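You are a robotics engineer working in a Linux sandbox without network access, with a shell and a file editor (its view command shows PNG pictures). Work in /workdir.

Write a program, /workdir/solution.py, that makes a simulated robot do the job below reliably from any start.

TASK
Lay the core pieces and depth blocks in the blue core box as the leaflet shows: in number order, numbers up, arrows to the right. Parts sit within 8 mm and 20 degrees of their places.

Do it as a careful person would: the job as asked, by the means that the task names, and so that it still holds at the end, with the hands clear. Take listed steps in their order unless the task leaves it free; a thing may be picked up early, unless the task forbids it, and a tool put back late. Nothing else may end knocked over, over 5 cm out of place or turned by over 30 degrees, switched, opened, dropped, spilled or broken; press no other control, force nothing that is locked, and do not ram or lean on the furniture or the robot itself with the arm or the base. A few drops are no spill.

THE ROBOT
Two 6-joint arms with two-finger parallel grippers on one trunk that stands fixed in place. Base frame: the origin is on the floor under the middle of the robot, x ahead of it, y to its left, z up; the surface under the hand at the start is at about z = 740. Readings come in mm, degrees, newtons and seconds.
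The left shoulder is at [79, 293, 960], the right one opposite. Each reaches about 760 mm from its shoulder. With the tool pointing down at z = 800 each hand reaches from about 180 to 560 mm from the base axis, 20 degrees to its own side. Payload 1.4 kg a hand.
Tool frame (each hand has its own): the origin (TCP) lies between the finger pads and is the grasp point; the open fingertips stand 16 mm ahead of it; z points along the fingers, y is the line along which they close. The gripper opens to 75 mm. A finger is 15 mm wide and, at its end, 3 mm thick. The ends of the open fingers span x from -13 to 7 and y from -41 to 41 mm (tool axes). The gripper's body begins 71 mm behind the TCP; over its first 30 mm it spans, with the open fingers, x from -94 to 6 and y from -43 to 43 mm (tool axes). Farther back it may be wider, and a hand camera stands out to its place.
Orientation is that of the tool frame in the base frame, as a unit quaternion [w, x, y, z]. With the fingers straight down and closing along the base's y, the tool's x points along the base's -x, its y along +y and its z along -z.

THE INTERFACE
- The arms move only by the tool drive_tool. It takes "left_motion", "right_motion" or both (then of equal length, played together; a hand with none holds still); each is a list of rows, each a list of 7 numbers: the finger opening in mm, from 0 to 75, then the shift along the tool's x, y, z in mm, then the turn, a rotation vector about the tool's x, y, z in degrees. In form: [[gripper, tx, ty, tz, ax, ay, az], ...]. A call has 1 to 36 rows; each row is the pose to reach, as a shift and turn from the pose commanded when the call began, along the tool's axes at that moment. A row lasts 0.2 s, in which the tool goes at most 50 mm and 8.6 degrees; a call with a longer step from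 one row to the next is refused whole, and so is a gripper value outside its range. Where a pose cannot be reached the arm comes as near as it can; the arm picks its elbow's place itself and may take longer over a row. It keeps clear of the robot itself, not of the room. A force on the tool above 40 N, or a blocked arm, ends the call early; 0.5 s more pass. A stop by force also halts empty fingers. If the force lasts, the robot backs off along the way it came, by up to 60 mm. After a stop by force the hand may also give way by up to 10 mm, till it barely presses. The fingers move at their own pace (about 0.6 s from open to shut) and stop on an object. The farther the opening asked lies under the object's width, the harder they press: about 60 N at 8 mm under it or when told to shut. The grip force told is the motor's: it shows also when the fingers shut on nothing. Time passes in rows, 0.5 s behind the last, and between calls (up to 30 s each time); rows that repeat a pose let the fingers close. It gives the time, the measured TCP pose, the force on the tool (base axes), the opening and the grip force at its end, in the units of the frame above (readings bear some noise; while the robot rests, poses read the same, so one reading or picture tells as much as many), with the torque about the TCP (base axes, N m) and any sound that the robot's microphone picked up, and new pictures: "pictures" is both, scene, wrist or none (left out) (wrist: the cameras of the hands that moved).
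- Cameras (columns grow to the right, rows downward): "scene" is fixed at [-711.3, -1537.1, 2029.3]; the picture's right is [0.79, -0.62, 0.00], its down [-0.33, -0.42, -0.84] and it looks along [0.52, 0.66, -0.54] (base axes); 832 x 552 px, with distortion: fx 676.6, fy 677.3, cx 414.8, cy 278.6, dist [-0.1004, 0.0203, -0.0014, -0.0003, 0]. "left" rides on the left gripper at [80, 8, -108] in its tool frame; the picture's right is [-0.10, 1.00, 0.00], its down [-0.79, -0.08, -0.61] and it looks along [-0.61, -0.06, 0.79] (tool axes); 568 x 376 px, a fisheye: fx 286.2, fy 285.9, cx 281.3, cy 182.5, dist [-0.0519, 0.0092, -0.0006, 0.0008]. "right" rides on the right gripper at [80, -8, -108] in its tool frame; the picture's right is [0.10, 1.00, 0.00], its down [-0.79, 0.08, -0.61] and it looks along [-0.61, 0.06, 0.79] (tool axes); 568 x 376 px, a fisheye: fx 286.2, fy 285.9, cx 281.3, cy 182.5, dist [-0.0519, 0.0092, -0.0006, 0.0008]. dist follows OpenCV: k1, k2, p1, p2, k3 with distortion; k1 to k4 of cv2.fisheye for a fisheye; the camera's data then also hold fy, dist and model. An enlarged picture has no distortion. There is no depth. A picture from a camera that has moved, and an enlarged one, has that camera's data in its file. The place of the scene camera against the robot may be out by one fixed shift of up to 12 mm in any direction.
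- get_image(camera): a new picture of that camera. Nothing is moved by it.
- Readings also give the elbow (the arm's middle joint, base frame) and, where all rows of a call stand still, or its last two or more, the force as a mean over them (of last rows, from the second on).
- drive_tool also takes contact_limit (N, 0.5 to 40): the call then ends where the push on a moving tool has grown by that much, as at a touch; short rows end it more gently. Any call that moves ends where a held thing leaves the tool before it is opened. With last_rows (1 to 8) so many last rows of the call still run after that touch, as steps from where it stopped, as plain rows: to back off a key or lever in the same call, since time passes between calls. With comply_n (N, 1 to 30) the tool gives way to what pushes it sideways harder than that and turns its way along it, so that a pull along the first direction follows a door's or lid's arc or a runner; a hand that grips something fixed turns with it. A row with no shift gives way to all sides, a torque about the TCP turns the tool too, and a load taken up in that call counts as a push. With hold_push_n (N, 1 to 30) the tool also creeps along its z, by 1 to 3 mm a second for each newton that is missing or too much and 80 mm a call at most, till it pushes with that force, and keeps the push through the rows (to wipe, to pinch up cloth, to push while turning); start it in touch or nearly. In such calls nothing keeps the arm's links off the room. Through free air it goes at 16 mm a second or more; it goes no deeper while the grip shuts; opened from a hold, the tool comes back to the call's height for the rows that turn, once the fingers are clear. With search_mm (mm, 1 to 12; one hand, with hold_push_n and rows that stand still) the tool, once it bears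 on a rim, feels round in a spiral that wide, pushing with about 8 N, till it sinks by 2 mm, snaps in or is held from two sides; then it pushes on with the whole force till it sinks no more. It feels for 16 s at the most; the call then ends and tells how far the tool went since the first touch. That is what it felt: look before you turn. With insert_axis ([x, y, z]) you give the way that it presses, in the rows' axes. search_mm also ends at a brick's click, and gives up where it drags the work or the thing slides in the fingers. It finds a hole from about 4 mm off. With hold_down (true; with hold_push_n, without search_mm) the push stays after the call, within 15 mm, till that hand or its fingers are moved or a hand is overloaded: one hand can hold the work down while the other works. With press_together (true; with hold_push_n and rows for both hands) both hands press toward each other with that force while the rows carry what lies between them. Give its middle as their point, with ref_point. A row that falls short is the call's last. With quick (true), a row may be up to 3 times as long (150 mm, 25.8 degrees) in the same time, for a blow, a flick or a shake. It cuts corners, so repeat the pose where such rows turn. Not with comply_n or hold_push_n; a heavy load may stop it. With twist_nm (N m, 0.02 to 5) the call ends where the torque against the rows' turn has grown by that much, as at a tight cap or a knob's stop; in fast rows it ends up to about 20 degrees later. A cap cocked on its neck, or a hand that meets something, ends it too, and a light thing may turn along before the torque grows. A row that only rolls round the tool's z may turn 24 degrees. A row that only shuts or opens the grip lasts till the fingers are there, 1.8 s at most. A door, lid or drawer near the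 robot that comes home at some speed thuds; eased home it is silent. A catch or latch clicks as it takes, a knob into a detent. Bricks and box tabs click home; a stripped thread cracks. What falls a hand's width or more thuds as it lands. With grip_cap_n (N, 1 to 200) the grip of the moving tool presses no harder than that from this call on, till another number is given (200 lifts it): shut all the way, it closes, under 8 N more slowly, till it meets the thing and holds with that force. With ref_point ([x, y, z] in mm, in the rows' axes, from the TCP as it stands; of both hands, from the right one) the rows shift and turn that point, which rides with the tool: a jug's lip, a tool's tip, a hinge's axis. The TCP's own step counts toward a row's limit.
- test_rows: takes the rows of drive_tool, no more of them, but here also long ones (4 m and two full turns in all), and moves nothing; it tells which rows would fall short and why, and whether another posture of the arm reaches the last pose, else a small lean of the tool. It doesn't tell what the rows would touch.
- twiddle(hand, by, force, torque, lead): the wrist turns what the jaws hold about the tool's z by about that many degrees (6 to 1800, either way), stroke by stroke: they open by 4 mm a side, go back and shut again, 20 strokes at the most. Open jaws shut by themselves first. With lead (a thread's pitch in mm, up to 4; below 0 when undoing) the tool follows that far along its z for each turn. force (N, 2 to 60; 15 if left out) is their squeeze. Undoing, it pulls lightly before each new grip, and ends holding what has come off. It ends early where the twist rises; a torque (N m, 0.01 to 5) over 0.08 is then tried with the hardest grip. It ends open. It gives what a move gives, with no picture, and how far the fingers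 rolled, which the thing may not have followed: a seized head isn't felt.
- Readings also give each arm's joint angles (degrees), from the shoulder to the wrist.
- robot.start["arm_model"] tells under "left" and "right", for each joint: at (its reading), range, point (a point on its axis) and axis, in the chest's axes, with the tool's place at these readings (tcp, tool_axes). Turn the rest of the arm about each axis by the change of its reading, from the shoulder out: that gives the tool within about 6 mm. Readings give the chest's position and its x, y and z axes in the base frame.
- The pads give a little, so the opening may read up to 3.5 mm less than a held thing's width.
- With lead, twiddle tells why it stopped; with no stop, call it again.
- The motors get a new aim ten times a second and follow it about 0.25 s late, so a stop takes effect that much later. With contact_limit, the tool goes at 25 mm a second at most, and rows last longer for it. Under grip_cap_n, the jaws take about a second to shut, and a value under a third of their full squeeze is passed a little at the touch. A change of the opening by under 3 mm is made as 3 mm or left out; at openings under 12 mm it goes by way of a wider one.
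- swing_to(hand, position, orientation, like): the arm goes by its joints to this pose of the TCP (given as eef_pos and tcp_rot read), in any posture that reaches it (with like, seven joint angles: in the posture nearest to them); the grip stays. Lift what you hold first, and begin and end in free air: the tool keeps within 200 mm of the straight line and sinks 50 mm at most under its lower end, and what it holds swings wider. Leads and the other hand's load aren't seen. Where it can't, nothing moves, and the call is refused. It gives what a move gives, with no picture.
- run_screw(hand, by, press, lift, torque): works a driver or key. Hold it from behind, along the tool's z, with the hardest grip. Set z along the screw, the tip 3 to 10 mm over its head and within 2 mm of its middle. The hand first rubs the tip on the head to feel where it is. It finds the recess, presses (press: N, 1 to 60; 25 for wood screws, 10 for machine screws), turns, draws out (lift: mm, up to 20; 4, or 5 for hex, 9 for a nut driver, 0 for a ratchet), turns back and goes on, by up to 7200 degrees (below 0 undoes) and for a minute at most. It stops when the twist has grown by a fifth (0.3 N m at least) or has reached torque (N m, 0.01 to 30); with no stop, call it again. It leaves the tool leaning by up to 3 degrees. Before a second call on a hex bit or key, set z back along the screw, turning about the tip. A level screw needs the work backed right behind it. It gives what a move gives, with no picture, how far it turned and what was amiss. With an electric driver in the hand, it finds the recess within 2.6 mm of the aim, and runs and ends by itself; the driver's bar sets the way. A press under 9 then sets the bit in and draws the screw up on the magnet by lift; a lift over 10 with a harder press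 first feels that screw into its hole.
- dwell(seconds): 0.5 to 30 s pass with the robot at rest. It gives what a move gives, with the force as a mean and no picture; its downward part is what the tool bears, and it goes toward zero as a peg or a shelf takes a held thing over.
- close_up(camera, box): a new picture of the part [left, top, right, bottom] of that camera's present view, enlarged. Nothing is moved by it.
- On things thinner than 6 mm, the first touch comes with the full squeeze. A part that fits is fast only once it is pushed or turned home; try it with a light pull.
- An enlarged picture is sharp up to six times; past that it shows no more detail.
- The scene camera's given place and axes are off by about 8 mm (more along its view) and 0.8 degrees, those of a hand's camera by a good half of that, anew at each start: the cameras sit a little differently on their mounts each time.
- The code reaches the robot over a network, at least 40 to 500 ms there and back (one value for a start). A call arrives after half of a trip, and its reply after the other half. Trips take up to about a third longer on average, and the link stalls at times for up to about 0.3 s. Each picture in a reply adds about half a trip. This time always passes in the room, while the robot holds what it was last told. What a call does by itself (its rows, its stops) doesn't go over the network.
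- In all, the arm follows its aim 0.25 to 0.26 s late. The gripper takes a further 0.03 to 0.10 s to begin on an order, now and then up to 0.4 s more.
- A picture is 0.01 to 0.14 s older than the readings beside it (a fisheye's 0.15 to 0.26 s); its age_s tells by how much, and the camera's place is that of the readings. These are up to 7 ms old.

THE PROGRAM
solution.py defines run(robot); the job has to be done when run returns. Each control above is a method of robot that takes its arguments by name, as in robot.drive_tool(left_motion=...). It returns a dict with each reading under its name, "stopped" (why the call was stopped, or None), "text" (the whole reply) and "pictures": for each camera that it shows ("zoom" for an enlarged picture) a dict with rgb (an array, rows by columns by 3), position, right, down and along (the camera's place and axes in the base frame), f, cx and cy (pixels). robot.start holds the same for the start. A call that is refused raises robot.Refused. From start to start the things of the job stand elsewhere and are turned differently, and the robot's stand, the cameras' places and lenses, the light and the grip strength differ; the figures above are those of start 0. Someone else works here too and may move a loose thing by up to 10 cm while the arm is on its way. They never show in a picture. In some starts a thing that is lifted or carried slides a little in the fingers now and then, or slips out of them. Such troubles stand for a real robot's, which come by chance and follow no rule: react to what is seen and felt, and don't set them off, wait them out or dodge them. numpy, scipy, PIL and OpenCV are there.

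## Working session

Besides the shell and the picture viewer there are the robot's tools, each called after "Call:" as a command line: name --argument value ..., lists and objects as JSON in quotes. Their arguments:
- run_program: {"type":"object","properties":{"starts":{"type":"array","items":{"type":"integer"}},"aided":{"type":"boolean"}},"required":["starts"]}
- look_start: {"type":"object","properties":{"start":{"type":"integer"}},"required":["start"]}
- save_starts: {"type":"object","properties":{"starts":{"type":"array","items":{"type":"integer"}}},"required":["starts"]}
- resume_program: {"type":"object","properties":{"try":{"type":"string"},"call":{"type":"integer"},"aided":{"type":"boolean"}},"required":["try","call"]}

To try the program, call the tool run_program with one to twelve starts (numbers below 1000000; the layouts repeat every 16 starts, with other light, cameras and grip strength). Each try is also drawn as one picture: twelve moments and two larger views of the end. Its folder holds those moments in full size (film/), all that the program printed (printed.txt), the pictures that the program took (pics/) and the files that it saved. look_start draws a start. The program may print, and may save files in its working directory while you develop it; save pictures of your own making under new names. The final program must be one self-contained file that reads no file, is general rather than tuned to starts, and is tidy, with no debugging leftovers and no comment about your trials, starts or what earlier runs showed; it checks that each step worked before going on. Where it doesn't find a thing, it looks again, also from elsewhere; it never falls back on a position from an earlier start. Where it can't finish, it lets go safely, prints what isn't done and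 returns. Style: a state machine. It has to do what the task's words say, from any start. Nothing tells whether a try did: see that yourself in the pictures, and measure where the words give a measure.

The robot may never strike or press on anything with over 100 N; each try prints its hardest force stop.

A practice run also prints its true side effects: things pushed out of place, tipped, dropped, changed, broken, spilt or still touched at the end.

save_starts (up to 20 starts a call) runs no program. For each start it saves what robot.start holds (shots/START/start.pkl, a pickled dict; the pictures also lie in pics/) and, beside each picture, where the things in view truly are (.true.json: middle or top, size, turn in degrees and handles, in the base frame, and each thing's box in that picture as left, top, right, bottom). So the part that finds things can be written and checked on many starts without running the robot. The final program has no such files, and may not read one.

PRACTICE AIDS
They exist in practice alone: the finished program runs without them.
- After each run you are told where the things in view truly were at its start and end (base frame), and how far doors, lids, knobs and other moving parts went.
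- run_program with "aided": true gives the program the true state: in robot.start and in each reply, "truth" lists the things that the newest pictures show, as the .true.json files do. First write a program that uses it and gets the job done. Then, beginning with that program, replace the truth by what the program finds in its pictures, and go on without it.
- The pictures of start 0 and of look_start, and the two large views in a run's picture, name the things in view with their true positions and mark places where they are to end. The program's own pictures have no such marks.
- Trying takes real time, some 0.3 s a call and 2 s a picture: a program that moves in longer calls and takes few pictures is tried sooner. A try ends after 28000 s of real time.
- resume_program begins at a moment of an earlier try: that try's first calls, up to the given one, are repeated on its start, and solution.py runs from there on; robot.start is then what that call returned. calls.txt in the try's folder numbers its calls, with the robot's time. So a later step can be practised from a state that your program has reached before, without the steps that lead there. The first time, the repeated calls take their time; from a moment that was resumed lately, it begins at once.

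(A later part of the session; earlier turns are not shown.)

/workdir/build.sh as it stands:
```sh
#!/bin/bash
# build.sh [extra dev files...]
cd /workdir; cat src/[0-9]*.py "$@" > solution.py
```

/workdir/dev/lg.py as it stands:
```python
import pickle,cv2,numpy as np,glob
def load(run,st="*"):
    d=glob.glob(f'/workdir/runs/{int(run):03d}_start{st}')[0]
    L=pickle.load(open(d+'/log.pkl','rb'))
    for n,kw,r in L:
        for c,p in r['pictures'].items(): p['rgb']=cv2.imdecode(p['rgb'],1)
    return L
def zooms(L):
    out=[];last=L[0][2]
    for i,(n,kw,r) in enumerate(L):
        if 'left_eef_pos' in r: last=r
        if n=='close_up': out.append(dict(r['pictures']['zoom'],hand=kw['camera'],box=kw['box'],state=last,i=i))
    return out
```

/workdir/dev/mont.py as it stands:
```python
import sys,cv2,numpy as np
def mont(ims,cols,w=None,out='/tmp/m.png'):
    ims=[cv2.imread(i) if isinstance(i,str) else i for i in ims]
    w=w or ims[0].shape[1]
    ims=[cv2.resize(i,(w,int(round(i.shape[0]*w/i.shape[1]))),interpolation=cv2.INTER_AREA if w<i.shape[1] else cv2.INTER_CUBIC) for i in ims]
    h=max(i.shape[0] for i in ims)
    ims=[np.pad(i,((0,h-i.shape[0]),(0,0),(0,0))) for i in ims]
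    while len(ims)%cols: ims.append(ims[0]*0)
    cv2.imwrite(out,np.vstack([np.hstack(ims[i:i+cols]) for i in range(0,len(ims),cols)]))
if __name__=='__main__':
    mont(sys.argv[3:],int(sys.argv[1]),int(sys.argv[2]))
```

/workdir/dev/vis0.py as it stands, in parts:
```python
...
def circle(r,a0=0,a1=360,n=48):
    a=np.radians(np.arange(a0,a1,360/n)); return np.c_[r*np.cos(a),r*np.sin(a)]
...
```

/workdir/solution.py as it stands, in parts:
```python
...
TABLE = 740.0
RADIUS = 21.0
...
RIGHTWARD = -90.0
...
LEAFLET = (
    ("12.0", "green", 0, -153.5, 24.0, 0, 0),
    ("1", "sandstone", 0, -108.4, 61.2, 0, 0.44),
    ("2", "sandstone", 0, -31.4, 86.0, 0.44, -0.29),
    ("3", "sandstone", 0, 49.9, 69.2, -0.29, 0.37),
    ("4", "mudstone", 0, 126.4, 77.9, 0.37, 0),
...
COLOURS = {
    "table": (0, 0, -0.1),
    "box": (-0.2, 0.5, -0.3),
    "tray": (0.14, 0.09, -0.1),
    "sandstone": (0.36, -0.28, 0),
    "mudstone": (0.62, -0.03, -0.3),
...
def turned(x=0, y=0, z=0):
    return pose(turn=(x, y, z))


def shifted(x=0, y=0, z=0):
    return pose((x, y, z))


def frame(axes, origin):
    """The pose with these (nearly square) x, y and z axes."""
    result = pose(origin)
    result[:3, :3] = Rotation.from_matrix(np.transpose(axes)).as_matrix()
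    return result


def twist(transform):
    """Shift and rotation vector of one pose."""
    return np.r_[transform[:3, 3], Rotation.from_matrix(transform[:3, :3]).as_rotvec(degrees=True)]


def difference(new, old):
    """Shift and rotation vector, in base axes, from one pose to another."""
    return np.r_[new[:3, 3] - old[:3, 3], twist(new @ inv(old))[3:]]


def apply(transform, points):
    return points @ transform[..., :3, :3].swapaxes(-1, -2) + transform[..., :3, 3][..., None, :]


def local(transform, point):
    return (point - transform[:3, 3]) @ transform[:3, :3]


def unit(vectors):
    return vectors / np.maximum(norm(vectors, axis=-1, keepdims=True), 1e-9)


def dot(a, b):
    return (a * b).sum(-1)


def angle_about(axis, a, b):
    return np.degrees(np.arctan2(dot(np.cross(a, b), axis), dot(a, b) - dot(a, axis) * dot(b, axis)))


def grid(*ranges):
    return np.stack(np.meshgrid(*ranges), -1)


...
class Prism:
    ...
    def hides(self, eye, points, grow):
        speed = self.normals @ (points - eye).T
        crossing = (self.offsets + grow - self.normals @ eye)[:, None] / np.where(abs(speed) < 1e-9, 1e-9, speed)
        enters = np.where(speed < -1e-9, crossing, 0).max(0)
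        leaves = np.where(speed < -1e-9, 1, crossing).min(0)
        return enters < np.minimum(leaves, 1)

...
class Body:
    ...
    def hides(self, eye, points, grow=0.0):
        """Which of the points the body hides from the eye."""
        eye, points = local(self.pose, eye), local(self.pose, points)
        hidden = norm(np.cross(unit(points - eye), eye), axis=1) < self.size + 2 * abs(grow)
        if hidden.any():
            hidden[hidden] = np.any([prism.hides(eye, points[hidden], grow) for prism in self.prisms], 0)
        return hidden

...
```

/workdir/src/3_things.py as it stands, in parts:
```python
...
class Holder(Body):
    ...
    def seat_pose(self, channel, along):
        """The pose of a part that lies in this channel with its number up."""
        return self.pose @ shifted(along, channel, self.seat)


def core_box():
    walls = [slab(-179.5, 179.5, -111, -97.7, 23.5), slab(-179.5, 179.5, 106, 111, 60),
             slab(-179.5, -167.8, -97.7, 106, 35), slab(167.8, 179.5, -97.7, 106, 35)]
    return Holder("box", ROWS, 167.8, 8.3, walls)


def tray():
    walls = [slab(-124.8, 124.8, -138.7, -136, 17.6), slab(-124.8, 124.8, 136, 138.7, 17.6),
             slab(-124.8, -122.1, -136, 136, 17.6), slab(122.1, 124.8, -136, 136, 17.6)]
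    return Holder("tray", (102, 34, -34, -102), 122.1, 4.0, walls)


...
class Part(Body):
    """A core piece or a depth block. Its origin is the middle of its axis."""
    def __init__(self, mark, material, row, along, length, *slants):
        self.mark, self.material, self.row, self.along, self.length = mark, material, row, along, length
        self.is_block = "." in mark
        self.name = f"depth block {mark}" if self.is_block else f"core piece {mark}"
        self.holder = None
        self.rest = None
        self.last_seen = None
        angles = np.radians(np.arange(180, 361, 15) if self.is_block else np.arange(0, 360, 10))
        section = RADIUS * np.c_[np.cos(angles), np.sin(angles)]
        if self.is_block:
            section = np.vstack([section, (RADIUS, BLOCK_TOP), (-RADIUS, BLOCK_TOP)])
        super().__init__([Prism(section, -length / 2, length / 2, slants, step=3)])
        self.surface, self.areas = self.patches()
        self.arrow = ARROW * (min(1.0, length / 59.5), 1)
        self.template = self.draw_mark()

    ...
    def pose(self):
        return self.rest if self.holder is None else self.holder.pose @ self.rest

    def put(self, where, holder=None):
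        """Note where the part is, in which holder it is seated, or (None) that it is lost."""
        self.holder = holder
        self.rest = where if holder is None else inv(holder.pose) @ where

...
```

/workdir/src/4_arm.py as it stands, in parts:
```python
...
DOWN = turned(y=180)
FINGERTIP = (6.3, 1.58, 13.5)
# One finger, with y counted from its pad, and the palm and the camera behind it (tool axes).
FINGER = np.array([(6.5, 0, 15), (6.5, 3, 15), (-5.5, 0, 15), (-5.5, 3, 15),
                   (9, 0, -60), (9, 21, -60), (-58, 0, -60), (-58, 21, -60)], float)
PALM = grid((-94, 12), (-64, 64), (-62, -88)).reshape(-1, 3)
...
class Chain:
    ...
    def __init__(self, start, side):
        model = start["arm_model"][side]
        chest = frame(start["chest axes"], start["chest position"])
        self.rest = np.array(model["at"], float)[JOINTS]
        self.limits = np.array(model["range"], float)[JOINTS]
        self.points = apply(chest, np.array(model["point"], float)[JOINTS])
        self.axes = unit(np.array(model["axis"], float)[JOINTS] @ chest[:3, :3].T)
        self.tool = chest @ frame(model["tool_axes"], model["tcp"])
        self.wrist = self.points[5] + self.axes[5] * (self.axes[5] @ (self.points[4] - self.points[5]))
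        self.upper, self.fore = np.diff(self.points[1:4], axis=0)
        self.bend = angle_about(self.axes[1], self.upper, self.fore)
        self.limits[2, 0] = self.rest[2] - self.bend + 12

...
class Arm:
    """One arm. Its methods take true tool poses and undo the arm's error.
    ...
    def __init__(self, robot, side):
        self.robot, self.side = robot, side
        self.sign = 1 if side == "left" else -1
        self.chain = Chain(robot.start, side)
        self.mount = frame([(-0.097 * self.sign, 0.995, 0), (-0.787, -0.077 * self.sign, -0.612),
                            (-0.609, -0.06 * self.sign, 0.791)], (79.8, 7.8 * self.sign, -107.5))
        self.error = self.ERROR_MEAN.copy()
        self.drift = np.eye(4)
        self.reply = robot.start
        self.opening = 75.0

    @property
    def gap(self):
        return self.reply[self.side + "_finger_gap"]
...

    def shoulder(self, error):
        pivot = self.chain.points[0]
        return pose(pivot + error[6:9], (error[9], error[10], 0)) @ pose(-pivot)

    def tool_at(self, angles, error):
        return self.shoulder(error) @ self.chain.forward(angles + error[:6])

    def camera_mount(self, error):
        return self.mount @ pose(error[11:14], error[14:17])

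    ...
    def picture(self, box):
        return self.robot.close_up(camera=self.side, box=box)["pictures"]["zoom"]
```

View /tmp/m.png

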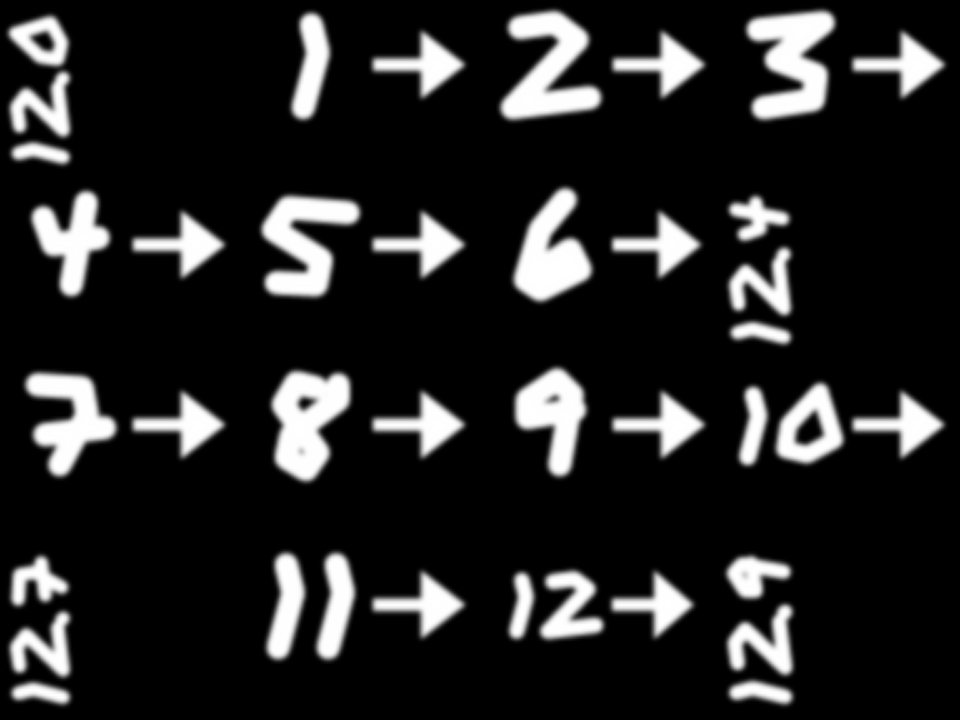

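```bash
cd /workdir/src; cat > 5_view.py <<'E'
# ---------------------------------------------------------------------------- pictures

WIDE = [84, 0, 484, 200]
FINGERTIPS = [150, 110, 420, 330]
SIGHT = 560.0


def blurred(image, sigma):
    return cv2.GaussianBlur(image.astype(np.float32), (0, 0), sigma)


def lookup(image, pixels):
    """The image's values at these pixels; zero outside it."""
    flat = pixels.reshape(-1, 2).astype(np.float32).clip(-9, 9999)
    padded = np.pad(flat, ((0, 256 - len(flat) % 256), (0, 0))).reshape(-1, 256, 2)
    values = cv2.remap(image, padded, None, cv2.INTER_LINEAR)
    return values.reshape((-1,) + image.shape[2:])[:len(flat)].reshape(pixels.shape[:-1] + image.shape[2:])


def classify(rgb):
    """For each pixel the index of its colour in COLOURS, with the table as the reference."""
    logs = np.log(blurred(rgb, 1.2) + 8)
    shades = np.stack([logs[..., 0] - logs[..., 1], logs[..., 2] - logs[..., 1], logs.mean(-1)], -1)
    samples = shades[::4, ::4][shades[::4, ::4, 2] > 4.2]
    table = np.array([-0.16, -0.15, 4.85])
    for radius in (0.1, 0.08, 0.05, 0.05, 0.04):
        near = norm(samples[:, :2] - table[:2], axis=1) < radius
        if near.sum() > 50:
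            table = np.median(samples[near], 0)
    weights = np.array([1, 1, 0.14])
    colours = ((np.array(list(COLOURS.values())) + table) * weights).astype(np.float32)
    return ((shades * weights.astype(np.float32)) @ colours.T - dot(colours, colours) / 2).argmax(-1)


class View:
    """An enlarged, undistorted picture of a hand camera."""

    def __init__(self, arm, picture):
        self.arm, self.rgb = arm, picture["rgb"]
        self.focal, self.centre = picture["f"], np.array([picture["cx"], picture["cy"]])
        self.image = np.log(blurred(self.rgb, 0.7) + 25)
        self.labels = classify(self.rgb)
        reading = frame([picture[axis] for axis in ("right", "down", "along")], picture["position"])
        self.angles = arm.chain.solve(reading @ inv(arm.mount))
        self.pose = arm.camera_mount(arm.error)
        self.free = np.pad(np.ones(np.array(self.labels.shape) - 6, np.float32), 3)
        finger = FINGER + (0, arm.gap / 2, 0)
        doubt = 2 if arm.knows_fingers else 7
        for corners in (finger, finger * (1, -1, 1), PALM):
            grown = (corners[:, None] + doubt * np.vstack([np.eye(3), -np.eye(3)])).reshape(-1, 3)
            self.paint(self.free, grown, 0)
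        self.pose = arm.tool_at(self.angles, arm.error) @ self.pose

    @property
    def eye(self):
        return self.pose[:3, 3]

    def project(self, points):
        seen = local(self.pose, points)
        return self.focal * seen[..., :2] / np.maximum(seen[..., 2:], 1) + self.centre

    def paint(self, image, corners, value):
        hull = cv2.convexHull(self.project(corners).clip(-4000, 4000).round().astype(np.int32))
        cv2.fillConvexPoly(image, hull, value)

    def showing(self, *colours):
        return np.isin(self.labels, [list(COLOURS).index(colour) for colour in colours]).astype(np.float32)

    def sees(self, points, obstacles):
        """Which points are in the picture and hidden by neither the hand nor an obstacle."""
        seen = (lookup(self.free, self.project(points)) > 0.99) & (norm(points - self.eye, axis=1) < SIGHT)
        nearer = points + unit(self.eye - points)
        for body in obstacles:
            if seen.any():
                seen[seen] = ~body.hides(self.eye, nearer[seen], 1.0 if isinstance(body, Part) else -0.1)
        return seen

    def edges(self, body, where, obstacles):
        """The edge points and directions that should show of the body at that pose."""
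        points, tangents = body.edges(local(where, self.eye))
        points, tangents = apply(where, points), tangents @ where[:3, :3].T
        seen = self.sees(points, obstacles)
        return points[seen], tangents[seen]

    def across(self, points, tangents):
        """Pixels of edge points, with unit vectors along and across the edge."""
        pixels = self.project(points)
        along = unit(self.project(points + tangents * 0.5) - pixels)
        return pixels, along, along[:, ::-1] * (1, -1)

    def match_edges(self, points, tangents, reach):
        """For each edge point the pixel of the likeliest step in colour, the normal, and whether found."""
        pixels, along, normals = self.across(points, tangents)
        offsets = np.arange(-reach - 1, reach + 1.1, 0.5)
        lines = pixels[:, None] + offsets[:, None] * normals[:, None]
        profile = sum(lookup(self.image, lines + side * along[:, None]) for side in (-1.5, 0, 1.5)) / 3
        step = norm(profile[:, 2:] - profile[:, :-2], axis=2)
        before, middle, after, offsets = step[:, :-2], step[:, 1:-1], step[:, 2:], offsets[2:-2]
        peaks = (middle >= before) & (middle > after) & (middle > 0.025)
        merit = peaks * (np.minimum(middle, 0.12) + 0.1 * middle) * np.exp(-(offsets / reach) ** 2)
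        best = np.arange(len(points)), merit.argmax(1)
        curve = np.minimum(before[best] - 2 * middle[best] + after[best], -1e-6)
        offset = offsets[best[1]] + (0.25 * (before[best] - after[best]) / curve).clip(-0.5, 0.5)
        return pixels + offset[:, None] * normals, normals, peaks.any(1)

    def match_outline(self, points, tangents, region, reach):
        """Like match_edges, for an outline that has the region on the side opposite its normals."""
        pixels, _, normals = self.across(points, tangents)
        band = 8
        offsets = np.arange(-reach - band, reach + band + 1.0)
        lines = pixels[:, None] + offsets[:, None] * normals[:, None]
        inside = np.cumsum(lookup(region, lines), 1)
        hidden = np.cumsum(lookup(self.free, lines) < 0.99, 1)
        step = (2 * inside[:, band:-band] - inside[:, :-2 * band] - inside[:, 2 * band:]) / band
        step[hidden[:, 2 * band:] > hidden[:, :-2 * band]] = 0
        offsets = offsets[band:-band]
        best = (step * np.exp(-0.5 * (offsets / reach) ** 2)).argmax(1)
        return pixels + (offsets[best, None] + 0.5) * normals, normals, step[np.arange(len(points)), best] > 0.5

    def misfit(self, points, pixels, normals):
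        """How far the pixels lie from the points' images along the normals, and the gradient of that."""
        seen = local(self.pose, points)
        slope = np.c_[normals, -dot(normals, seen[:, :2]) / seen[:, 2]] * self.focal / seen[:, 2:]
        return dot(pixels - self.project(points), normals), slope @ self.pose[:3, :3].T

    def agreement(self, points, tangents):
        """The share of the edge points at which the picture has an edge."""
        pixels, normals, found = self.match_edges(points, tangents, 3)
        misses = self.misfit(points, pixels, normals)[0]
        return (found * np.exp(-0.5 * (misses / 1.1) ** 2)).sum() / max(len(points), 1)

    def from_above(self, image, height, step):
        """The image as a map of a level plane, and the places of its cells."""
        places = grid(np.arange(60.0, 800, step), np.arange(-760.0, 760, step), [height])[:, :, 0]
        near = norm(places - self.eye, axis=-1) < 1.3 * SIGHT
        return lookup(image * self.free, self.project(places)) * near, places

    def fingertips(self):
        """The pixels of both fingertips, left to right, as seen against the blue box."""
        blue = cv2.resize(self.rgb[..., 2].astype(np.float32), None, fx=4, fy=4, interpolation=cv2.INTER_CUBIC)
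        mount = self.arm.camera_mount(self.arm.error)
        tips = []
        for tip in self.arm.fingertips():
            column, row = (self.project(local(mount, tip) @ self.pose[:3, :3].T + self.eye) * 4).astype(int)
            left, top = column - 200, row - 200
            window = blue[top:top + 480, left:left + 400]
            level = (np.percentile(window[-60:], 10) + np.percentile(window[:60], 30)) / 2
            _, regions, stats, _ = cv2.connectedComponentsWithStats((window < level).astype(np.uint8))
            if len(stats) < 2:
                return None
            rows, columns = np.nonzero(regions == 1 + stats[1:, cv2.CC_STAT_AREA].argmax())
            point = columns[rows < rows.min() + 16]
            if rows.min() == 0 or np.ptp(point) > 70:
                return None
            tips.append(((left + point.mean() + 0.5) / 4 - 0.5, (top + rows.min()) / 4 - 0.5))
        return np.array(tips)


def twist_rows(points, gradients, pivot):
    """How misfits change with a shift of the points and a turn of them about the pivot."""
    return np.c_[gradients, np.radians(np.cross(points - pivot, gradients))]


def trust(misses, reach):
    return 1 / (1 + (misses / max(0.5, reach / 3)) ** 2) ** 2


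E
cat > 6_world.py <<'E'
# ------------------------------------------------------------- arms, box and trays in view


class Site:
    """A Kalman filter over both arms' errors and the places of the box and the trays.

    Its last six numbers are the drift of the hand that looks: what the error model misses there.
    """

    DRIFT_SPREAD = np.array([1.2, 1.2, 1.2, 0.25, 0.25, 0.25])

    def __init__(self, arms):
        self.arms = arms
        self.box = core_box()
        self.holders = [self.box, tray(), tray()]
        self.slots = {arm: np.arange(17) + 17 * i for i, arm in enumerate(arms)}
        self.slots.update({holder: np.arange(3) + 34 + 3 * i for i, holder in enumerate(self.holders)})
        self.drift_slots = np.arange(43, 49)
        self.state = np.r_[Arm.ERROR_MEAN, Arm.ERROR_MEAN, np.zeros(15)]
        self.covariance = np.diag(np.r_[Arm.ERROR_SPREAD, Arm.ERROR_SPREAD, np.ones(9), self.DRIFT_SPREAD] ** 2)
        self.found = []

    def adopt(self, state, view):
        """Set the arms, the holders and the view as the state has them."""
        for arm in self.arms:
            arm.error = state[self.slots[arm]]
        for holder in self.found:
            x, y, yaw = state[self.slots[holder]]
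            holder.pose = pose((x, y, TABLE), (0, 0, yaw))
        arm, drift = view.arm, state[self.drift_slots]
        tool = arm.tool_at(view.angles, arm.error)
        arm.drift = pose(tool[:3, 3] + drift[:3], drift[3:]) @ pose(-tool[:3, 3])
        view.pose = arm.drift @ tool @ arm.camera_mount(arm.error)

    def solve(self, view, state, prior, matches, reach):
        """The state and covariance that best explain the matches (holder, points, pixels, normals)."""
        arm, (mean, information) = view.arm, prior
        cameras = [arm.tool_at(view.angles, error) @ arm.camera_mount(error)
                   for error in arm.error + np.vstack([np.zeros(17), np.eye(17) * 0.01])]
        camera_rows = np.array([difference(camera, cameras[0]) for camera in cameras[1:]]) / 0.01
        pivot = arm.tool_at(view.angles, arm.error)[:3, 3]
        matches = [(holder, local(holder.pose, points), *rest) for holder, points, *rest in matches]
        for _ in range(4):
            hessian, gradient = information.copy(), information @ (mean - state)
            for holder, points, pixels, normals in matches:
                points = apply(holder.pose, points)
                misses, slopes = view.misfit(points, pixels, normals)
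                rows = np.zeros((len(points), len(state)))
                rows[:, self.slots[arm]] = -twist_rows(points, slopes, view.eye) @ camera_rows.T
                rows[:, self.drift_slots] = -twist_rows(points, slopes, pivot)
                rows[:, self.slots[holder]] = twist_rows(points, slopes, holder.pose[:3, 3])[:, [0, 1, 5]]
                weights = trust(misses, reach) / reach ** 2
                hessian += rows.T @ (rows * weights[:, None])
                gradient += rows.T @ (weights * misses)
            state = state + np.linalg.solve(hessian, gradient)
            self.adopt(state, view)
        return state, inv(hessian)

    def spot(self, view, holder):
        """Search the whole view for the holder; gives its rough x, y and yaw, or None."""
        if holder is self.box:
            inside = view.showing("box") - view.showing("table")
            outside = 1 - 2 * view.showing("box")
        else:
            inside = view.showing("tray") - view.showing("table", "box")
            outside = 2 * view.showing("table", "box") - 1
        step = 5.0
        (inside, places), (outside, _) = (view.from_above(image, TABLE + 20, step) for image in (inside, outside))
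        cells = grid(np.arange(-50, 51) * step, np.arange(-50, 51) * step, [0])[:, :, 0]
        best = (0.45, None)
        for yaw in RIGHTWARD + np.arange(-40, 41, 5):
            beyond = (abs(local(turned(z=yaw), cells)[..., :2]) - holder.high[:2]).max(-1)
            score = sum(cv2.filter2D(image, -1, (kernel / kernel.sum()).astype(np.float32),
                                     borderType=cv2.BORDER_CONSTANT)
                        for image, kernel in ((inside, beyond < 0), (outside, (beyond > 0) & (beyond < 30)))) / 2
            if holder is not self.box:
                side = 1 if holder is self.holders[1] else -1
                score[places[..., 1] * side < 100] = 0
            cell = np.unravel_index(score.argmax(), score.shape)
            if score[cell] > best[0]:
                best = (score[cell], np.r_[places[cell][:2], yaw])
        return best[1]

    def corner_matches(self, view, holder, place):
        """Matches that put the holder's corners where a holder at that place has them."""
        corners = np.repeat(grid((-1, 1), (-1, 1), [0]).reshape(-1, 3) * holder.high + (0, 0, 20), 8, 0)
        pixels = view.project(apply(pose((*place[:2], TABLE), (0, 0, place[2])), corners))
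        return corners, pixels, np.tile(np.eye(2), (16, 1))

    def outline_matches(self, view, holder, obstacles, reach):
        points, tangents = view.edges(holder, holder.pose, obstacles)
        beside = unit(np.cross(tangents, points - view.eye)) * 0.5
        left, right = (holder.hides(view.eye, 2 * (points + side) - view.eye) for side in (beside, -beside))
        points, tangents = points[left != right], (tangents * np.where(left, -1, 1)[:, None])[left != right]
        region = view.showing("box") if holder is self.box else 1 - view.showing("table", "box")
        pixels, normals, found = view.match_outline(points, tangents, region, reach)
        return holder, points[found], pixels[found], normals[found]

    def edge_matches(self, view, holder, obstacles, reach):
        points, tangents = view.edges(holder, holder.pose, obstacles)
        pixels, normals, found = view.match_edges(points, tangents, reach)
        return holder, points[found], pixels[found], normals[found]

    def attempt(self, view, parts, loose, spotted):
        """One fit of the view. Loose holders may have moved; spotted ones come with a rough place."""
        mean, covariance = self.state.copy(), self.covariance.copy()
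        covariance[np.diag_indices(49)] += np.r_[np.full(34, 1e-4), np.tile((0.02, 0.02, 5e-4), 3), np.zeros(6)]
        for holder in loose:
            slots = self.slots[holder]
            covariance[slots, slots] += np.array((60, 60, 15)) ** 2
            mean[slots] = spotted.get(holder, mean[slots])
        prior, state = (mean, inv(covariance)), mean
        self.adopt(state, view)
        if spotted:
            matches = [(holder, *self.corner_matches(view, holder, place)) for holder, place in spotted.items()]
            matches = [(holder, apply(holder.pose, corners), *rest) for holder, corners, *rest in matches]
            state, covariance = self.solve(view, state, prior, matches, 60)
        obstacles = self.found + [part for part in parts if part.pose is not None]
        stages = [(self.outline_matches, reach) for reach in (35, 25, 15, 8) if loose]
        for matcher, reach in stages + [(self.edge_matches, reach) for reach in (6, 4, 2)]:
            matches = [matcher(view, holder, obstacles, reach) for holder in self.found]
            state, covariance = self.solve(view, state, prior, matches, reach)
        edges = {holder: view.edges(holder, holder.pose, obstacles) for holder in self.found}
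        shares = {holder: view.agreement(*seen) for holder, seen in edges.items() if len(seen[0]) > 150}
        return shares, state, covariance

    def locate(self, view, parts):
        """Fit the view to the box and the trays, and learn from it. Tells whether it fitted."""
        def merit(result):
            return min(result[0].values(), default=0)

        best = self.attempt(view, parts, [], {})
        if merit(best) < 0.6:
            doubted = [holder for holder in self.found if best[0].get(holder, 1) < 0.6]
            self.adopt(self.state, view)
            spotted = {holder: self.spot(view, holder) for holder in doubted}
            spotted = {holder: place for holder, place in spotted.items() if place is not None}
            retries = [self.attempt(view, parts, doubted, places) for places in ({}, spotted)]
            retry = max(retries, key=merit)
            if merit(retry) > merit(best) + 0.08:
                best = retry
        return self.conclude(view, *best)

    def discover(self, view, holders):
        """Find these holders afresh in a view that shows them whole."""
        self.adopt(self.state, view)
        spotted = {holder: self.spot(view, holder) for holder in holders}
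        if any(place is None for place in spotted.values()):
            return False
        before = self.found
        self.found = before + [holder for holder in holders if holder not in before]
        if self.conclude(view, *self.attempt(view, [], holders, spotted)):
            return True
        self.found = before
        return False

    def conclude(self, view, shares, state, covariance):
        """Keep a fit that agrees with the picture."""
        fitted = min(shares.values(), default=0) > 0.42
        view.shares = shares
        self.adopt(state if fitted else self.state, view)
        if fitted:
            self.state[:43], self.covariance[:43, :43] = state[:43], covariance[:43, :43]
        return fitted

    def learn_fingers(self, view):
        """Learn from the fingertips in the view how the camera sits on the hand."""
        arm, pixels = view.arm, view.fingertips()
        if pixels is None:
            return False

        def expected(state):
            seen = local(arm.camera_mount(state[self.slots[arm]]), arm.fingertips())
            return (view.focal * seen[:, :2] / seen[:, 2:] + view.centre).ravel()

        state = self.state
        for _ in range(3):
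            rows = np.array([expected(state + 0.01 * change) - expected(state) for change in np.eye(49)]).T / 0.01
            gain = self.covariance @ rows.T @ inv(rows @ self.covariance @ rows.T + 0.4 ** 2 * np.eye(4))
            state = self.state + gain @ (pixels.ravel() - expected(state) + rows @ (state - self.state))
        if norm(state[self.slots[arm]][11:14]) > 14:
            return False
        self.state, self.covariance = state, self.covariance - gain @ rows @ self.covariance
        self.adopt(state, view)
        arm.knows_fingers = True
        return True


E
cat > 7_parts.py <<'E'
# ----------------------------------------------------------------------- parts in view

# How far a part may be from a guess, as shifts and turns in its own frame.
SEATED = np.array([8, 0.3, 0.3, 20, 0.4, 0.4])
SEATED_BLOCK = np.array([8, 0.5, 0.5, 12, 4, 6])
LYING = np.array([8, 8, 8, 20, 12, 12])
HELD = np.array([4, 1.5, 2.5, 10, 6, 1.5])
HALF_TURN = turned(z=180)
BLOCK_ATTITUDES = [turned(y=90), turned(y=-90), turned(x=180), turned(x=90), turned(x=-90), turned(x=45),
                   turned(x=-45)]


@dataclass
class Sighting:
    score: float
    part: Part
    pose: np.ndarray
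    holder: Holder = None
    read: bool = False


class Finder:
    """Finds and measures parts in one located view."""

    def __init__(self, view, holders, parts):
        self.view, self.holders, self.parts = view, holders, parts
        self.grey = view.image.mean(-1)

    def obstacles(self, part):
        return self.holders + [other for other in self.parts if other is not part and other.pose is not None]

    def exposure(self, part, where):
        """The share of the part that the view would show, and the share of that in its colour."""
        points = apply(where, part.surface)
        weights = dot(part.areas @ where[:3, :3].T, unit(self.view.eye - points))
        points, weights = points[weights > 0], weights[weights > 0]
        seen = weights * self.view.sees(points, self.obstacles(part))
        coloured = lookup(self.view.showing(part.material), self.view.project(points))
        return seen.sum() / weights.sum(), seen @ coloured / max(seen.sum(), 1)

    def read_mark(self, part, where, slide, roll):
        """Seek the mark near that pose; gives the likeness, or None if it is out of sight, and the pose."""
        height, width = part.template.shape
        sway = 4 if part.is_block else round(np.radians(roll) * RADIUS)
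        flat = grid(np.arange(width + 4 * slide) - width / 2 - 2 * slide + 0.5,
                    np.arange(height + 4 * sway) - height / 2 - 2 * sway + 0.5) / 2
        skin = part.skin(flat)
        outward = np.array([0, 0, 1.0]) if part.is_block else skin * (0, 1, 1) / RADIUS
        pixels = self.view.project(apply(where, skin))
        facing = dot(outward, unit(local(where, self.view.eye) - skin)) > 0.2
        shown = (facing & (lookup(self.view.free, pixels) > 0.99)).astype(np.float32)
        patch = lookup(self.grey, pixels)
        patch = (patch - blurred(patch * shown, 14) / (blurred(shown, 14) + 1e-6)) * shown
        template = part.template - blurred(part.template, 14)
        likeness = cv2.matchTemplate(patch, template, cv2.TM_CCOEFF_NORMED)
        in_sight = cv2.matchTemplate(shown, abs(part.template) / abs(part.template).sum(), cv2.TM_CCORR)
        likeness[in_sight < 0.7] = 0
        row, column = np.unravel_index(likeness.argmax(), likeness.shape)
        along, across = column / 2 - slide, row / 2 - sway
        if likeness[row, column] > 0.55:
            change = shifted(along, across) if part.is_block else shifted(along) @ turned(-np.degrees(across / RADIUS))
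            return likeness[row, column], where @ change
        ink = apply(where, part.skin(grid((-10, 0, 10), (-6, 6)).reshape(-1, 2) * (0.5 if part.is_block else 1.0)))
        hidden = in_sight[2 * sway, 2 * slide] < 0.97 or not self.view.sees(ink, self.obstacles(part)).all()
        return None if hidden else likeness[row, column], where

    def fit(self, part, guess, spread, start=None, reaches=(5, 3, 2)):
        """The pose near the guess at which the part's edges meet those of the picture, and how well."""
        view, obstacles = self.view, self.obstacles(part)
        where = guess if start is None else start
        for reach in reaches:
            points, tangents = view.edges(part, where, obstacles)
            pixels, normals, found = view.match_edges(points, tangents, reach)
            points, pixels, normals = local(where, points[found]), pixels[found], normals[found]
            for _ in range(3):
                misses, slopes = view.misfit(apply(where, points), pixels, normals)
                rows = twist_rows(points, slopes @ where[:3, :3], 0)
                weights = trust(misses, reach) / reach ** 2
                change = np.linalg.solve(rows.T @ (rows * weights[:, None]) + np.diag(spread ** -2.0),
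                                         rows.T @ (weights * misses) - twist(inv(guess) @ where) / spread ** 2)
                where = where @ pose(change[:3], change[3:])
        points, tangents = view.edges(part, where, obstacles)
        return where, view.agreement(points, tangents) * min(1, len(points) / 25)

    def nearest_seat(self, part, where):
        """The holder and the seated pose that would look like this pose, if there is one."""
        for holder in self.holders:
            eye, inside = local(holder.pose, self.view.eye), inv(holder.pose) @ where
            along, across, _ = eye + (inside[:3, 3] - eye) * (eye[2] - holder.seat) / (eye[2] - inside[2, 3])
            channel = min(holder.channels, key=lambda y: abs(y - across))
            if (abs(channel - across) < 6 and abs(inside[2, 3] - holder.seat) < 14 and abs(inside[0, 0]) > 0.96
                    and abs(along) + part.length / 2 < holder.half_length + 5):
                seat = holder.seat_pose(channel, along) @ turned(z=0 if inside[0, 0] > 0 else 180)
                return holder, seat @ turned(angle_about(seat[:3, 0], seat[:3, 2], where[:3, 2]))
        return None, None

    def judge(self, part, where, agreement, holder=None):
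        """Weigh edges, colour and mark into a score; over 0.5 the part is there."""
        shown, coloured = self.exposure(part, where)
        likeness = self.read_mark(part, where, 2, 6)[0]
        score = min(agreement, 2 * shown + 0.1, coloured + 0.25)
        if likeness is not None:
            score = min(score + 0.15, (score + 2 * likeness) / 2.7) if likeness > 0.55 else 0
        return Sighting(score, part, where, holder, likeness is not None)

    def measure(self, part, guess, slide=8, roll=30):
        """The best sighting of a part that lies near the guess."""
        guess = self.read_mark(part, guess, slide, roll)[1]
        sightings = []
        holder, seat = self.nearest_seat(part, guess)
        spread = SEATED_BLOCK if part.is_block else SEATED
        if holder is not None:
            where, agreement = self.fit(part, seat, spread, self.read_mark(part, seat, 3, 15)[1])
            sightings.append((agreement + 0.07, where, agreement, holder))
        if not sightings or agreement < 0.72:
            where, agreement = self.fit(part, guess, LYING, reaches=(7, 5, 3, 2))
            sightings.append((agreement, where, agreement, None))
            holder, seat = self.nearest_seat(part, where)
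            if holder is not None:
                where, agreement = self.fit(part, seat, spread)
                sightings.append((agreement + 0.07, where, agreement, holder))
        return self.judge(part, *max(sightings, key=lambda sighting: sighting[0])[1:])

    def measure_held(self, part, tool, guess):
        """The best sighting of the part between the fingers; it may have slid or swung there."""
        best = None
        for swing, sink in product((0, 12, -12, 25, -25, 40, -40), (0, 6)):
            turn = tool @ shifted(z=PAD + sink) @ turned(y=swing) @ shifted(z=-PAD) @ inv(tool)
            start = self.read_mark(part, turn @ guess, 14, 25)[1]
            sighting = self.judge(part, *self.fit(part, start, HELD))
            if best is None or sighting.score > best.score + 0.03:
                best = sighting
            if best.score > 0.78:
                break
        return best

    def track(self, part):
        """Bring a known part up to date where the view shows it well, or note that it has gone."""
        shown, coloured = self.exposure(part, part.pose)
        distance = norm(part.pose[:3, 3] - self.view.eye)
        if shown < 0.45 or (distance > 330 and coloured > 0.4):
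            return
        sighting = self.measure(part, part.pose)
        if sighting.score > 0.5:
            self.accept(sighting)
        elif coloured < 0.45 or (shown > 0.7 and distance < 260):
            part.put(None)

    def accept(self, sighting):
        sighting.part.put(sighting.pose, sighting.holder)
        sighting.part.last_seen = sighting.pose[:3, 3]
        sighting.part.sighted_in = self.view

    def cover(self, part, evidence, seed, attitude):
        """The place and heading near the seed at which the part best covers the evidence."""
        best = np.r_[seed, 0]
        for shift, turn, thinning in ((18, np.arange(-180, 180, 15), 3), (6, np.arange(-12, 13, 4), 1),
                                      (2, np.arange(-3, 4, 1.5), 1)):
            shifts = np.linspace(-shift, shift, 5)
            trials = best + grid(shifts, shifts, [0], turn).reshape(-1, 4)
            poses = pose(trials[:, :3], trials[:, 3:] * (0, 0, 1)) @ attitude
            points = apply(poses, part.surface[::thinning])
            areas = part.areas[::thinning] @ poses[:, :3, :3].swapaxes(1, 2)
            weights = dot(areas, unit(self.view.eye - points)).clip(0)
            scores = dot(weights, lookup(evidence, self.view.project(points)))
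            best = trials[scores.argmax()]
        return poses[scores.argmax()], scores.max() / weights[scores.argmax()].sum()

    def identify(self, missing, evidence, seed, thorough):
        """The best sighting of one of the missing parts, all of one material, near the seed."""
        first = missing[0]
        where, covered = self.cover(first, evidence, seed, np.eye(4))
        if covered < 0.1:
            return None
        readings = [(*self.read_mark(part, where @ turn, 6 if part.is_block else 45, 70), part)
                    for part in missing for turn in (np.eye(4), HALF_TURN)]
        likeness, guess, part = max(readings, key=lambda reading: reading[0] or 0)
        best = self.measure(part, guess) if (likeness or 0) > 0.55 else None
        if not thorough or (best is not None and best.score > 0.7 and best.read):
            return best
        if first.is_block:
            guesses = [(first, self.cover(first, evidence, seed, attitude)[0]) for attitude in BLOCK_ATTITUDES]
            guesses += [(first, where), (first, where @ HALF_TURN)]
        else:
            guesses = [(part, self.cover(part, evidence, seed, np.eye(4))[0]) for part in missing]
            guesses = [(part, where @ turn @ turned(roll)) for part, where in guesses
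                       for turn in (np.eye(4), HALF_TURN) for roll in range(0, 360, 30)]
        sightings = [self.measure(part, guess) for part, guess in guesses] + [best] * (best is not None)
        return max(sightings, key=lambda sighting: sighting.score)

    def search(self, thorough):
        """Look all over the view for the parts whose place is not known."""
        view = self.view
        for material in dict.fromkeys(part.material for part in self.parts if part.pose is None):
            tried = []
            while len(tried) < 8:
                missing = [part for part in self.parts if part.pose is None and part.material == material]
                unclaimed = np.ones_like(view.free)
                for part in self.parts:
                    if part.pose is not None and part.material == material:
                        view.paint(unclaimed, apply(part.pose, part.corners), 0)
                coloured = view.showing(material) * unclaimed
                density, places = view.from_above(coloured, TABLE + 32, 3.0)
                density = blurred(density, 4) * (norm(places - view.eye, axis=-1) < 0.8 * SIGHT)
                for seed in tried:
                    density[norm(places - seed, axis=-1) < 35] = 0
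                if not missing or density.max() < 0.45:
                    break
                tried.append(places[np.unravel_index(density.argmax(), density.shape)])
                evidence = blurred((2 * coloured - 1) * view.free, 2)
                for height in (26, 60) if thorough else (26,):
                    share = (view.eye[2] - TABLE - height) / (view.eye[2] - tried[-1][2])
                    sighting = self.identify(missing, evidence, view.eye + (tried[-1] - view.eye) * share, thorough)
                    if sighting is not None and sighting.score > 0.6:
                        self.accept(sighting)
                        break


E
python - <<'E'
import re
p='/workdir/src/4_arm.py';s=open(p).read()
s=s.replace("""        self.opening = 75.0

""","""        self.opening = 75.0
        self.knows_fingers = False

""")
s=s.replace("""    def shoulder(self, error):""","""    def fingertips(self):
        tip = np.array(FINGERTIP) + (0, self.gap / 2, 0)
        return np.array([tip * (1, -1, 1), tip])

    def shoulder(self, error):""")
s=s.replace("FINGERTIP = (6.3, 1.58, 13.5)\n","FINGERTIP = (6.3, 1.58, 13.5)\nPAD = 10.0\n")
open(p,'w').write(s)
p='/workdir/src/3_things.py';s=open(p).read()
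s=s.replace("        self.last_seen = None\n","        self.last_seen = None\n        self.sighted_in = None\n")
open(p,'w').write(s)
E
cd /workdir; ./build.sh; cat > dev/dv.py <<'E'
import sys;sys.path.insert(0,'/workdir')
from solution import *
import pickle,time,json,glob
from mont import mont
from lg import load,zooms
np.set_printoptions(suppress=True,precision=1,linewidth=200)
def draw(view,bodies,k=2,txt=''):
    im=cv2.resize(view.rgb[...,::-1],None,fx=k,fy=k,interpolation=cv2.INTER_CUBIC)
    m=cv2.resize(view.free,None,fx=k,fy=k);cv2.drawContours(im,cv2.findContours((m>.5).astype(np.uint8),cv2.RETR_LIST,cv2.CHAIN_APPROX_SIMPLE)[0],-1,(0,255,255))
    bodies=[b for b in bodies if b.pose is not None]
    for b in bodies:
        P,D=view.edges(b,b.pose,[o for o in bodies if o is not b or isinstance(b,Holder)])
        for u in (view.project(P)+.5)*k-.5: cv2.circle(im,tuple((u*8).round().astype(int).tolist()),8,(255,0,255) if isinstance(b,Holder) else (0,255,0) if b.holder else (0,0,255),-1,cv2.LINE_AA,3)
    cv2.putText(im,txt,(5,25),0,.8,(0,0,255),2)
    return im
def yaw(T): return np.degrees(np.arctan2(T[1,0],T[0,0]))
def desc(p):
    if p.pose is None: return p.mark+':?'
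    T=p.pose;return '%s:%s y%.0f r%.0f p%.0f%s'%(p.mark,T[:3,3].round(1),yaw(T),np.degrees(np.arctan2(T[2,1],T[2,2])),np.degrees(np.arcsin(T[2,0])),'' if p.holder else ' LOOSE')
E
cat > dev/t2.py <<'E'
from dv import *
st=int(sys.argv[1])
L=load(7,st)
class R: start=L[0][2]
arms=[Arm(R,'left'),Arm(R,'right')];site=Site(arms);parts=[Part(*x) for x in LEAFLET];A={a.side:a for a in arms}
out=[]
for z in zooms(L):
    if z['box'][0]==150: continue
    a=A[z['hand']];a.reply=z['state'];t=time.time();v=View(a,z);t0=time.time()
    tr=site.holders[1 if a.sign>0 else 2]
    if tr not in site.found or site.box not in site.found: ok=site.discover(v,[site.box,tr])
    else: ok=site.locate(v,parts)
    t1=time.time()
    if ok:
        f=Finder(v,site.found,parts)
        before=[p.pose is not None for p in parts]
        for p in parts:
            if p.pose is not None: f.track(p)
        lost=[p.mark for p,b in zip(parts,before) if b and p.pose is None]
        t2=time.time();f.search(False)
        print(z['i'],a.side,np.round(list(v.shares.values()),2).tolist(),'t %.2f %.2f %.2f %.2f'%(t0-t,t1-t0,t2-t1,time.time()-t2),'known',sum(p.pose is not None for p in parts),'loose',[p.mark for p in parts if p.pose is not None and not p.holder],'lost',lost,'drift',difference(a.drift@a.tool_at(v.angles,a.error),a.tool_at(v.angles,a.error)))
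        out.append(draw(v,site.found+parts))
    else: print(z['i'],a.side,'failed',getattr(v,'shares',{}).values())
for p in parts: print(desc(p))
print([ (h.pose[:2,3],yaw(h.pose)) for h in site.found])
mont(out[:2]+out[-12:-10],2,800)
E
cd dev; python t2.py 14
```

```text
15 left failed dict_values([])
17 left failed dict_values([])
19 left failed dict_values([])
22 left failed dict_values([])
24 left failed dict_values([])
26 left failed dict_values([])
28 left failed dict_values([])
30 left failed dict_values([])
32 left failed dict_values([])
34 left failed dict_values([])
36 left failed dict_values([])
38 left failed dict_values([])
40 left failed dict_values([])
42 left failed dict_values([])
44 left failed dict_values([])
46 left failed dict_values([])
48 left failed dict_values([])
50 left failed dict_values([])
52 left failed dict_values([])
54 left failed dict_values([])
57 left failed dict_values([])
60 left failed dict_values([])
63 left failed dict_values([])
66 left failed dict_values([])
69 left failed dict_values([])
72 left failed dict_values([])
75 left failed dict_values([])
78 left failed dict_values([])
92 right failed dict_values([])
94 right failed dict_values([])
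96 right failed dict_values([])
98 right failed dict_values([])
100 right failed dict_values([])
102 right failed dict_values([])
104 right failed dict_values([])
106 right failed dict_values([])
108 right failed dict_values([])
110 right failed dict_values([])
112 right failed dict_values([])
114 right failed dict_values([])
116 right failed dict_values([])
118 right failed dict_values([])
120 right failed dict_values([])
122 right failed dict_values([])
124 right failed dict_values([])
126 right failed dict_values([])
128 right [0.66, 0.81] t 0.02 0.32 0.01 1.71 known 2 loose [] lost [] drift [ 0. -0.  0.  0.  0.  0.]
130 right [0.94] t 0.03 0.35 0.01 1.28 known 3 loose ['6'] lost [] drift [ 0.   0.  -0.6 -0.   0.1 -0. ]
133 right [0.94, 0.84] t 0.03 0.05 0.01 1.46 known 3 loose ['6'] lost [] drift [ 0.4  0.1 -0.1  0.1  0.  -0.1]
136 right [0.95, 0.83] t 0.03 0.05 0.01 1.47 known 3 loose ['6'] lost [] drift [-0.1  0.9  0.1  0.1 -0.   0.1]
139 right [0.95, 0.83] t 0.02 0.05 0.01 1.32 known 3 loose ['6'] lost [] drift [-0.1  0.4 -0.1  0.   0.   0. ]
142 right [0.95, 0.84] t 0.03 0.05 0.01 1.27 known 3 loose ['6'] lost [] drift [ 0.7 -0.2  0.1  0.1 -0.1 -0.1]
145 right [0.95, 0.83] t 0.03 0.04 0.01 1.29 known 3 loose ['6'] lost [] drift [-0.   0.3  0.3  0.  -0.   0. ]
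148 right [0.95, 0.83] t 0.03 0.05 0.01 1.32 known 3 loose ['6'] lost [] drift [ 0.   0.4 -0.4  0.   0.   0. ]
151 right [0.95, 0.85] t 0.03 0.04 0.04 1.24 known 3 loose ['6'] lost [] drift [ 0.4 -0.9 -0.2 -0.  -0.  -0.2]
154 right [0.95, 0.8] t 0.03 0.05 0.01 1.38 known 3 loose ['6'] lost [] drift [-0.1  0.6  0.2  0.  -0.   0.1]
12.0:?
1:[ 422.1 -276.4  765. ] y-89 r-0 p0
2:?
3:?
4:?
5:?
6:[411.5 276.4 764.9] y-92 r3 p-0 LOOSE
12.4:[ 354.1 -276.9  765. ] y-90 r-1 p-1
7:?
8:?
9:?
10:?
12.7:?
11:?
12:?
12.9:?
[(array([411.3,  -3. ]), np.float64(-85.76086713785142)), (array([ 389. , -334.7]), np.float64(-89.09641719866106))]
```

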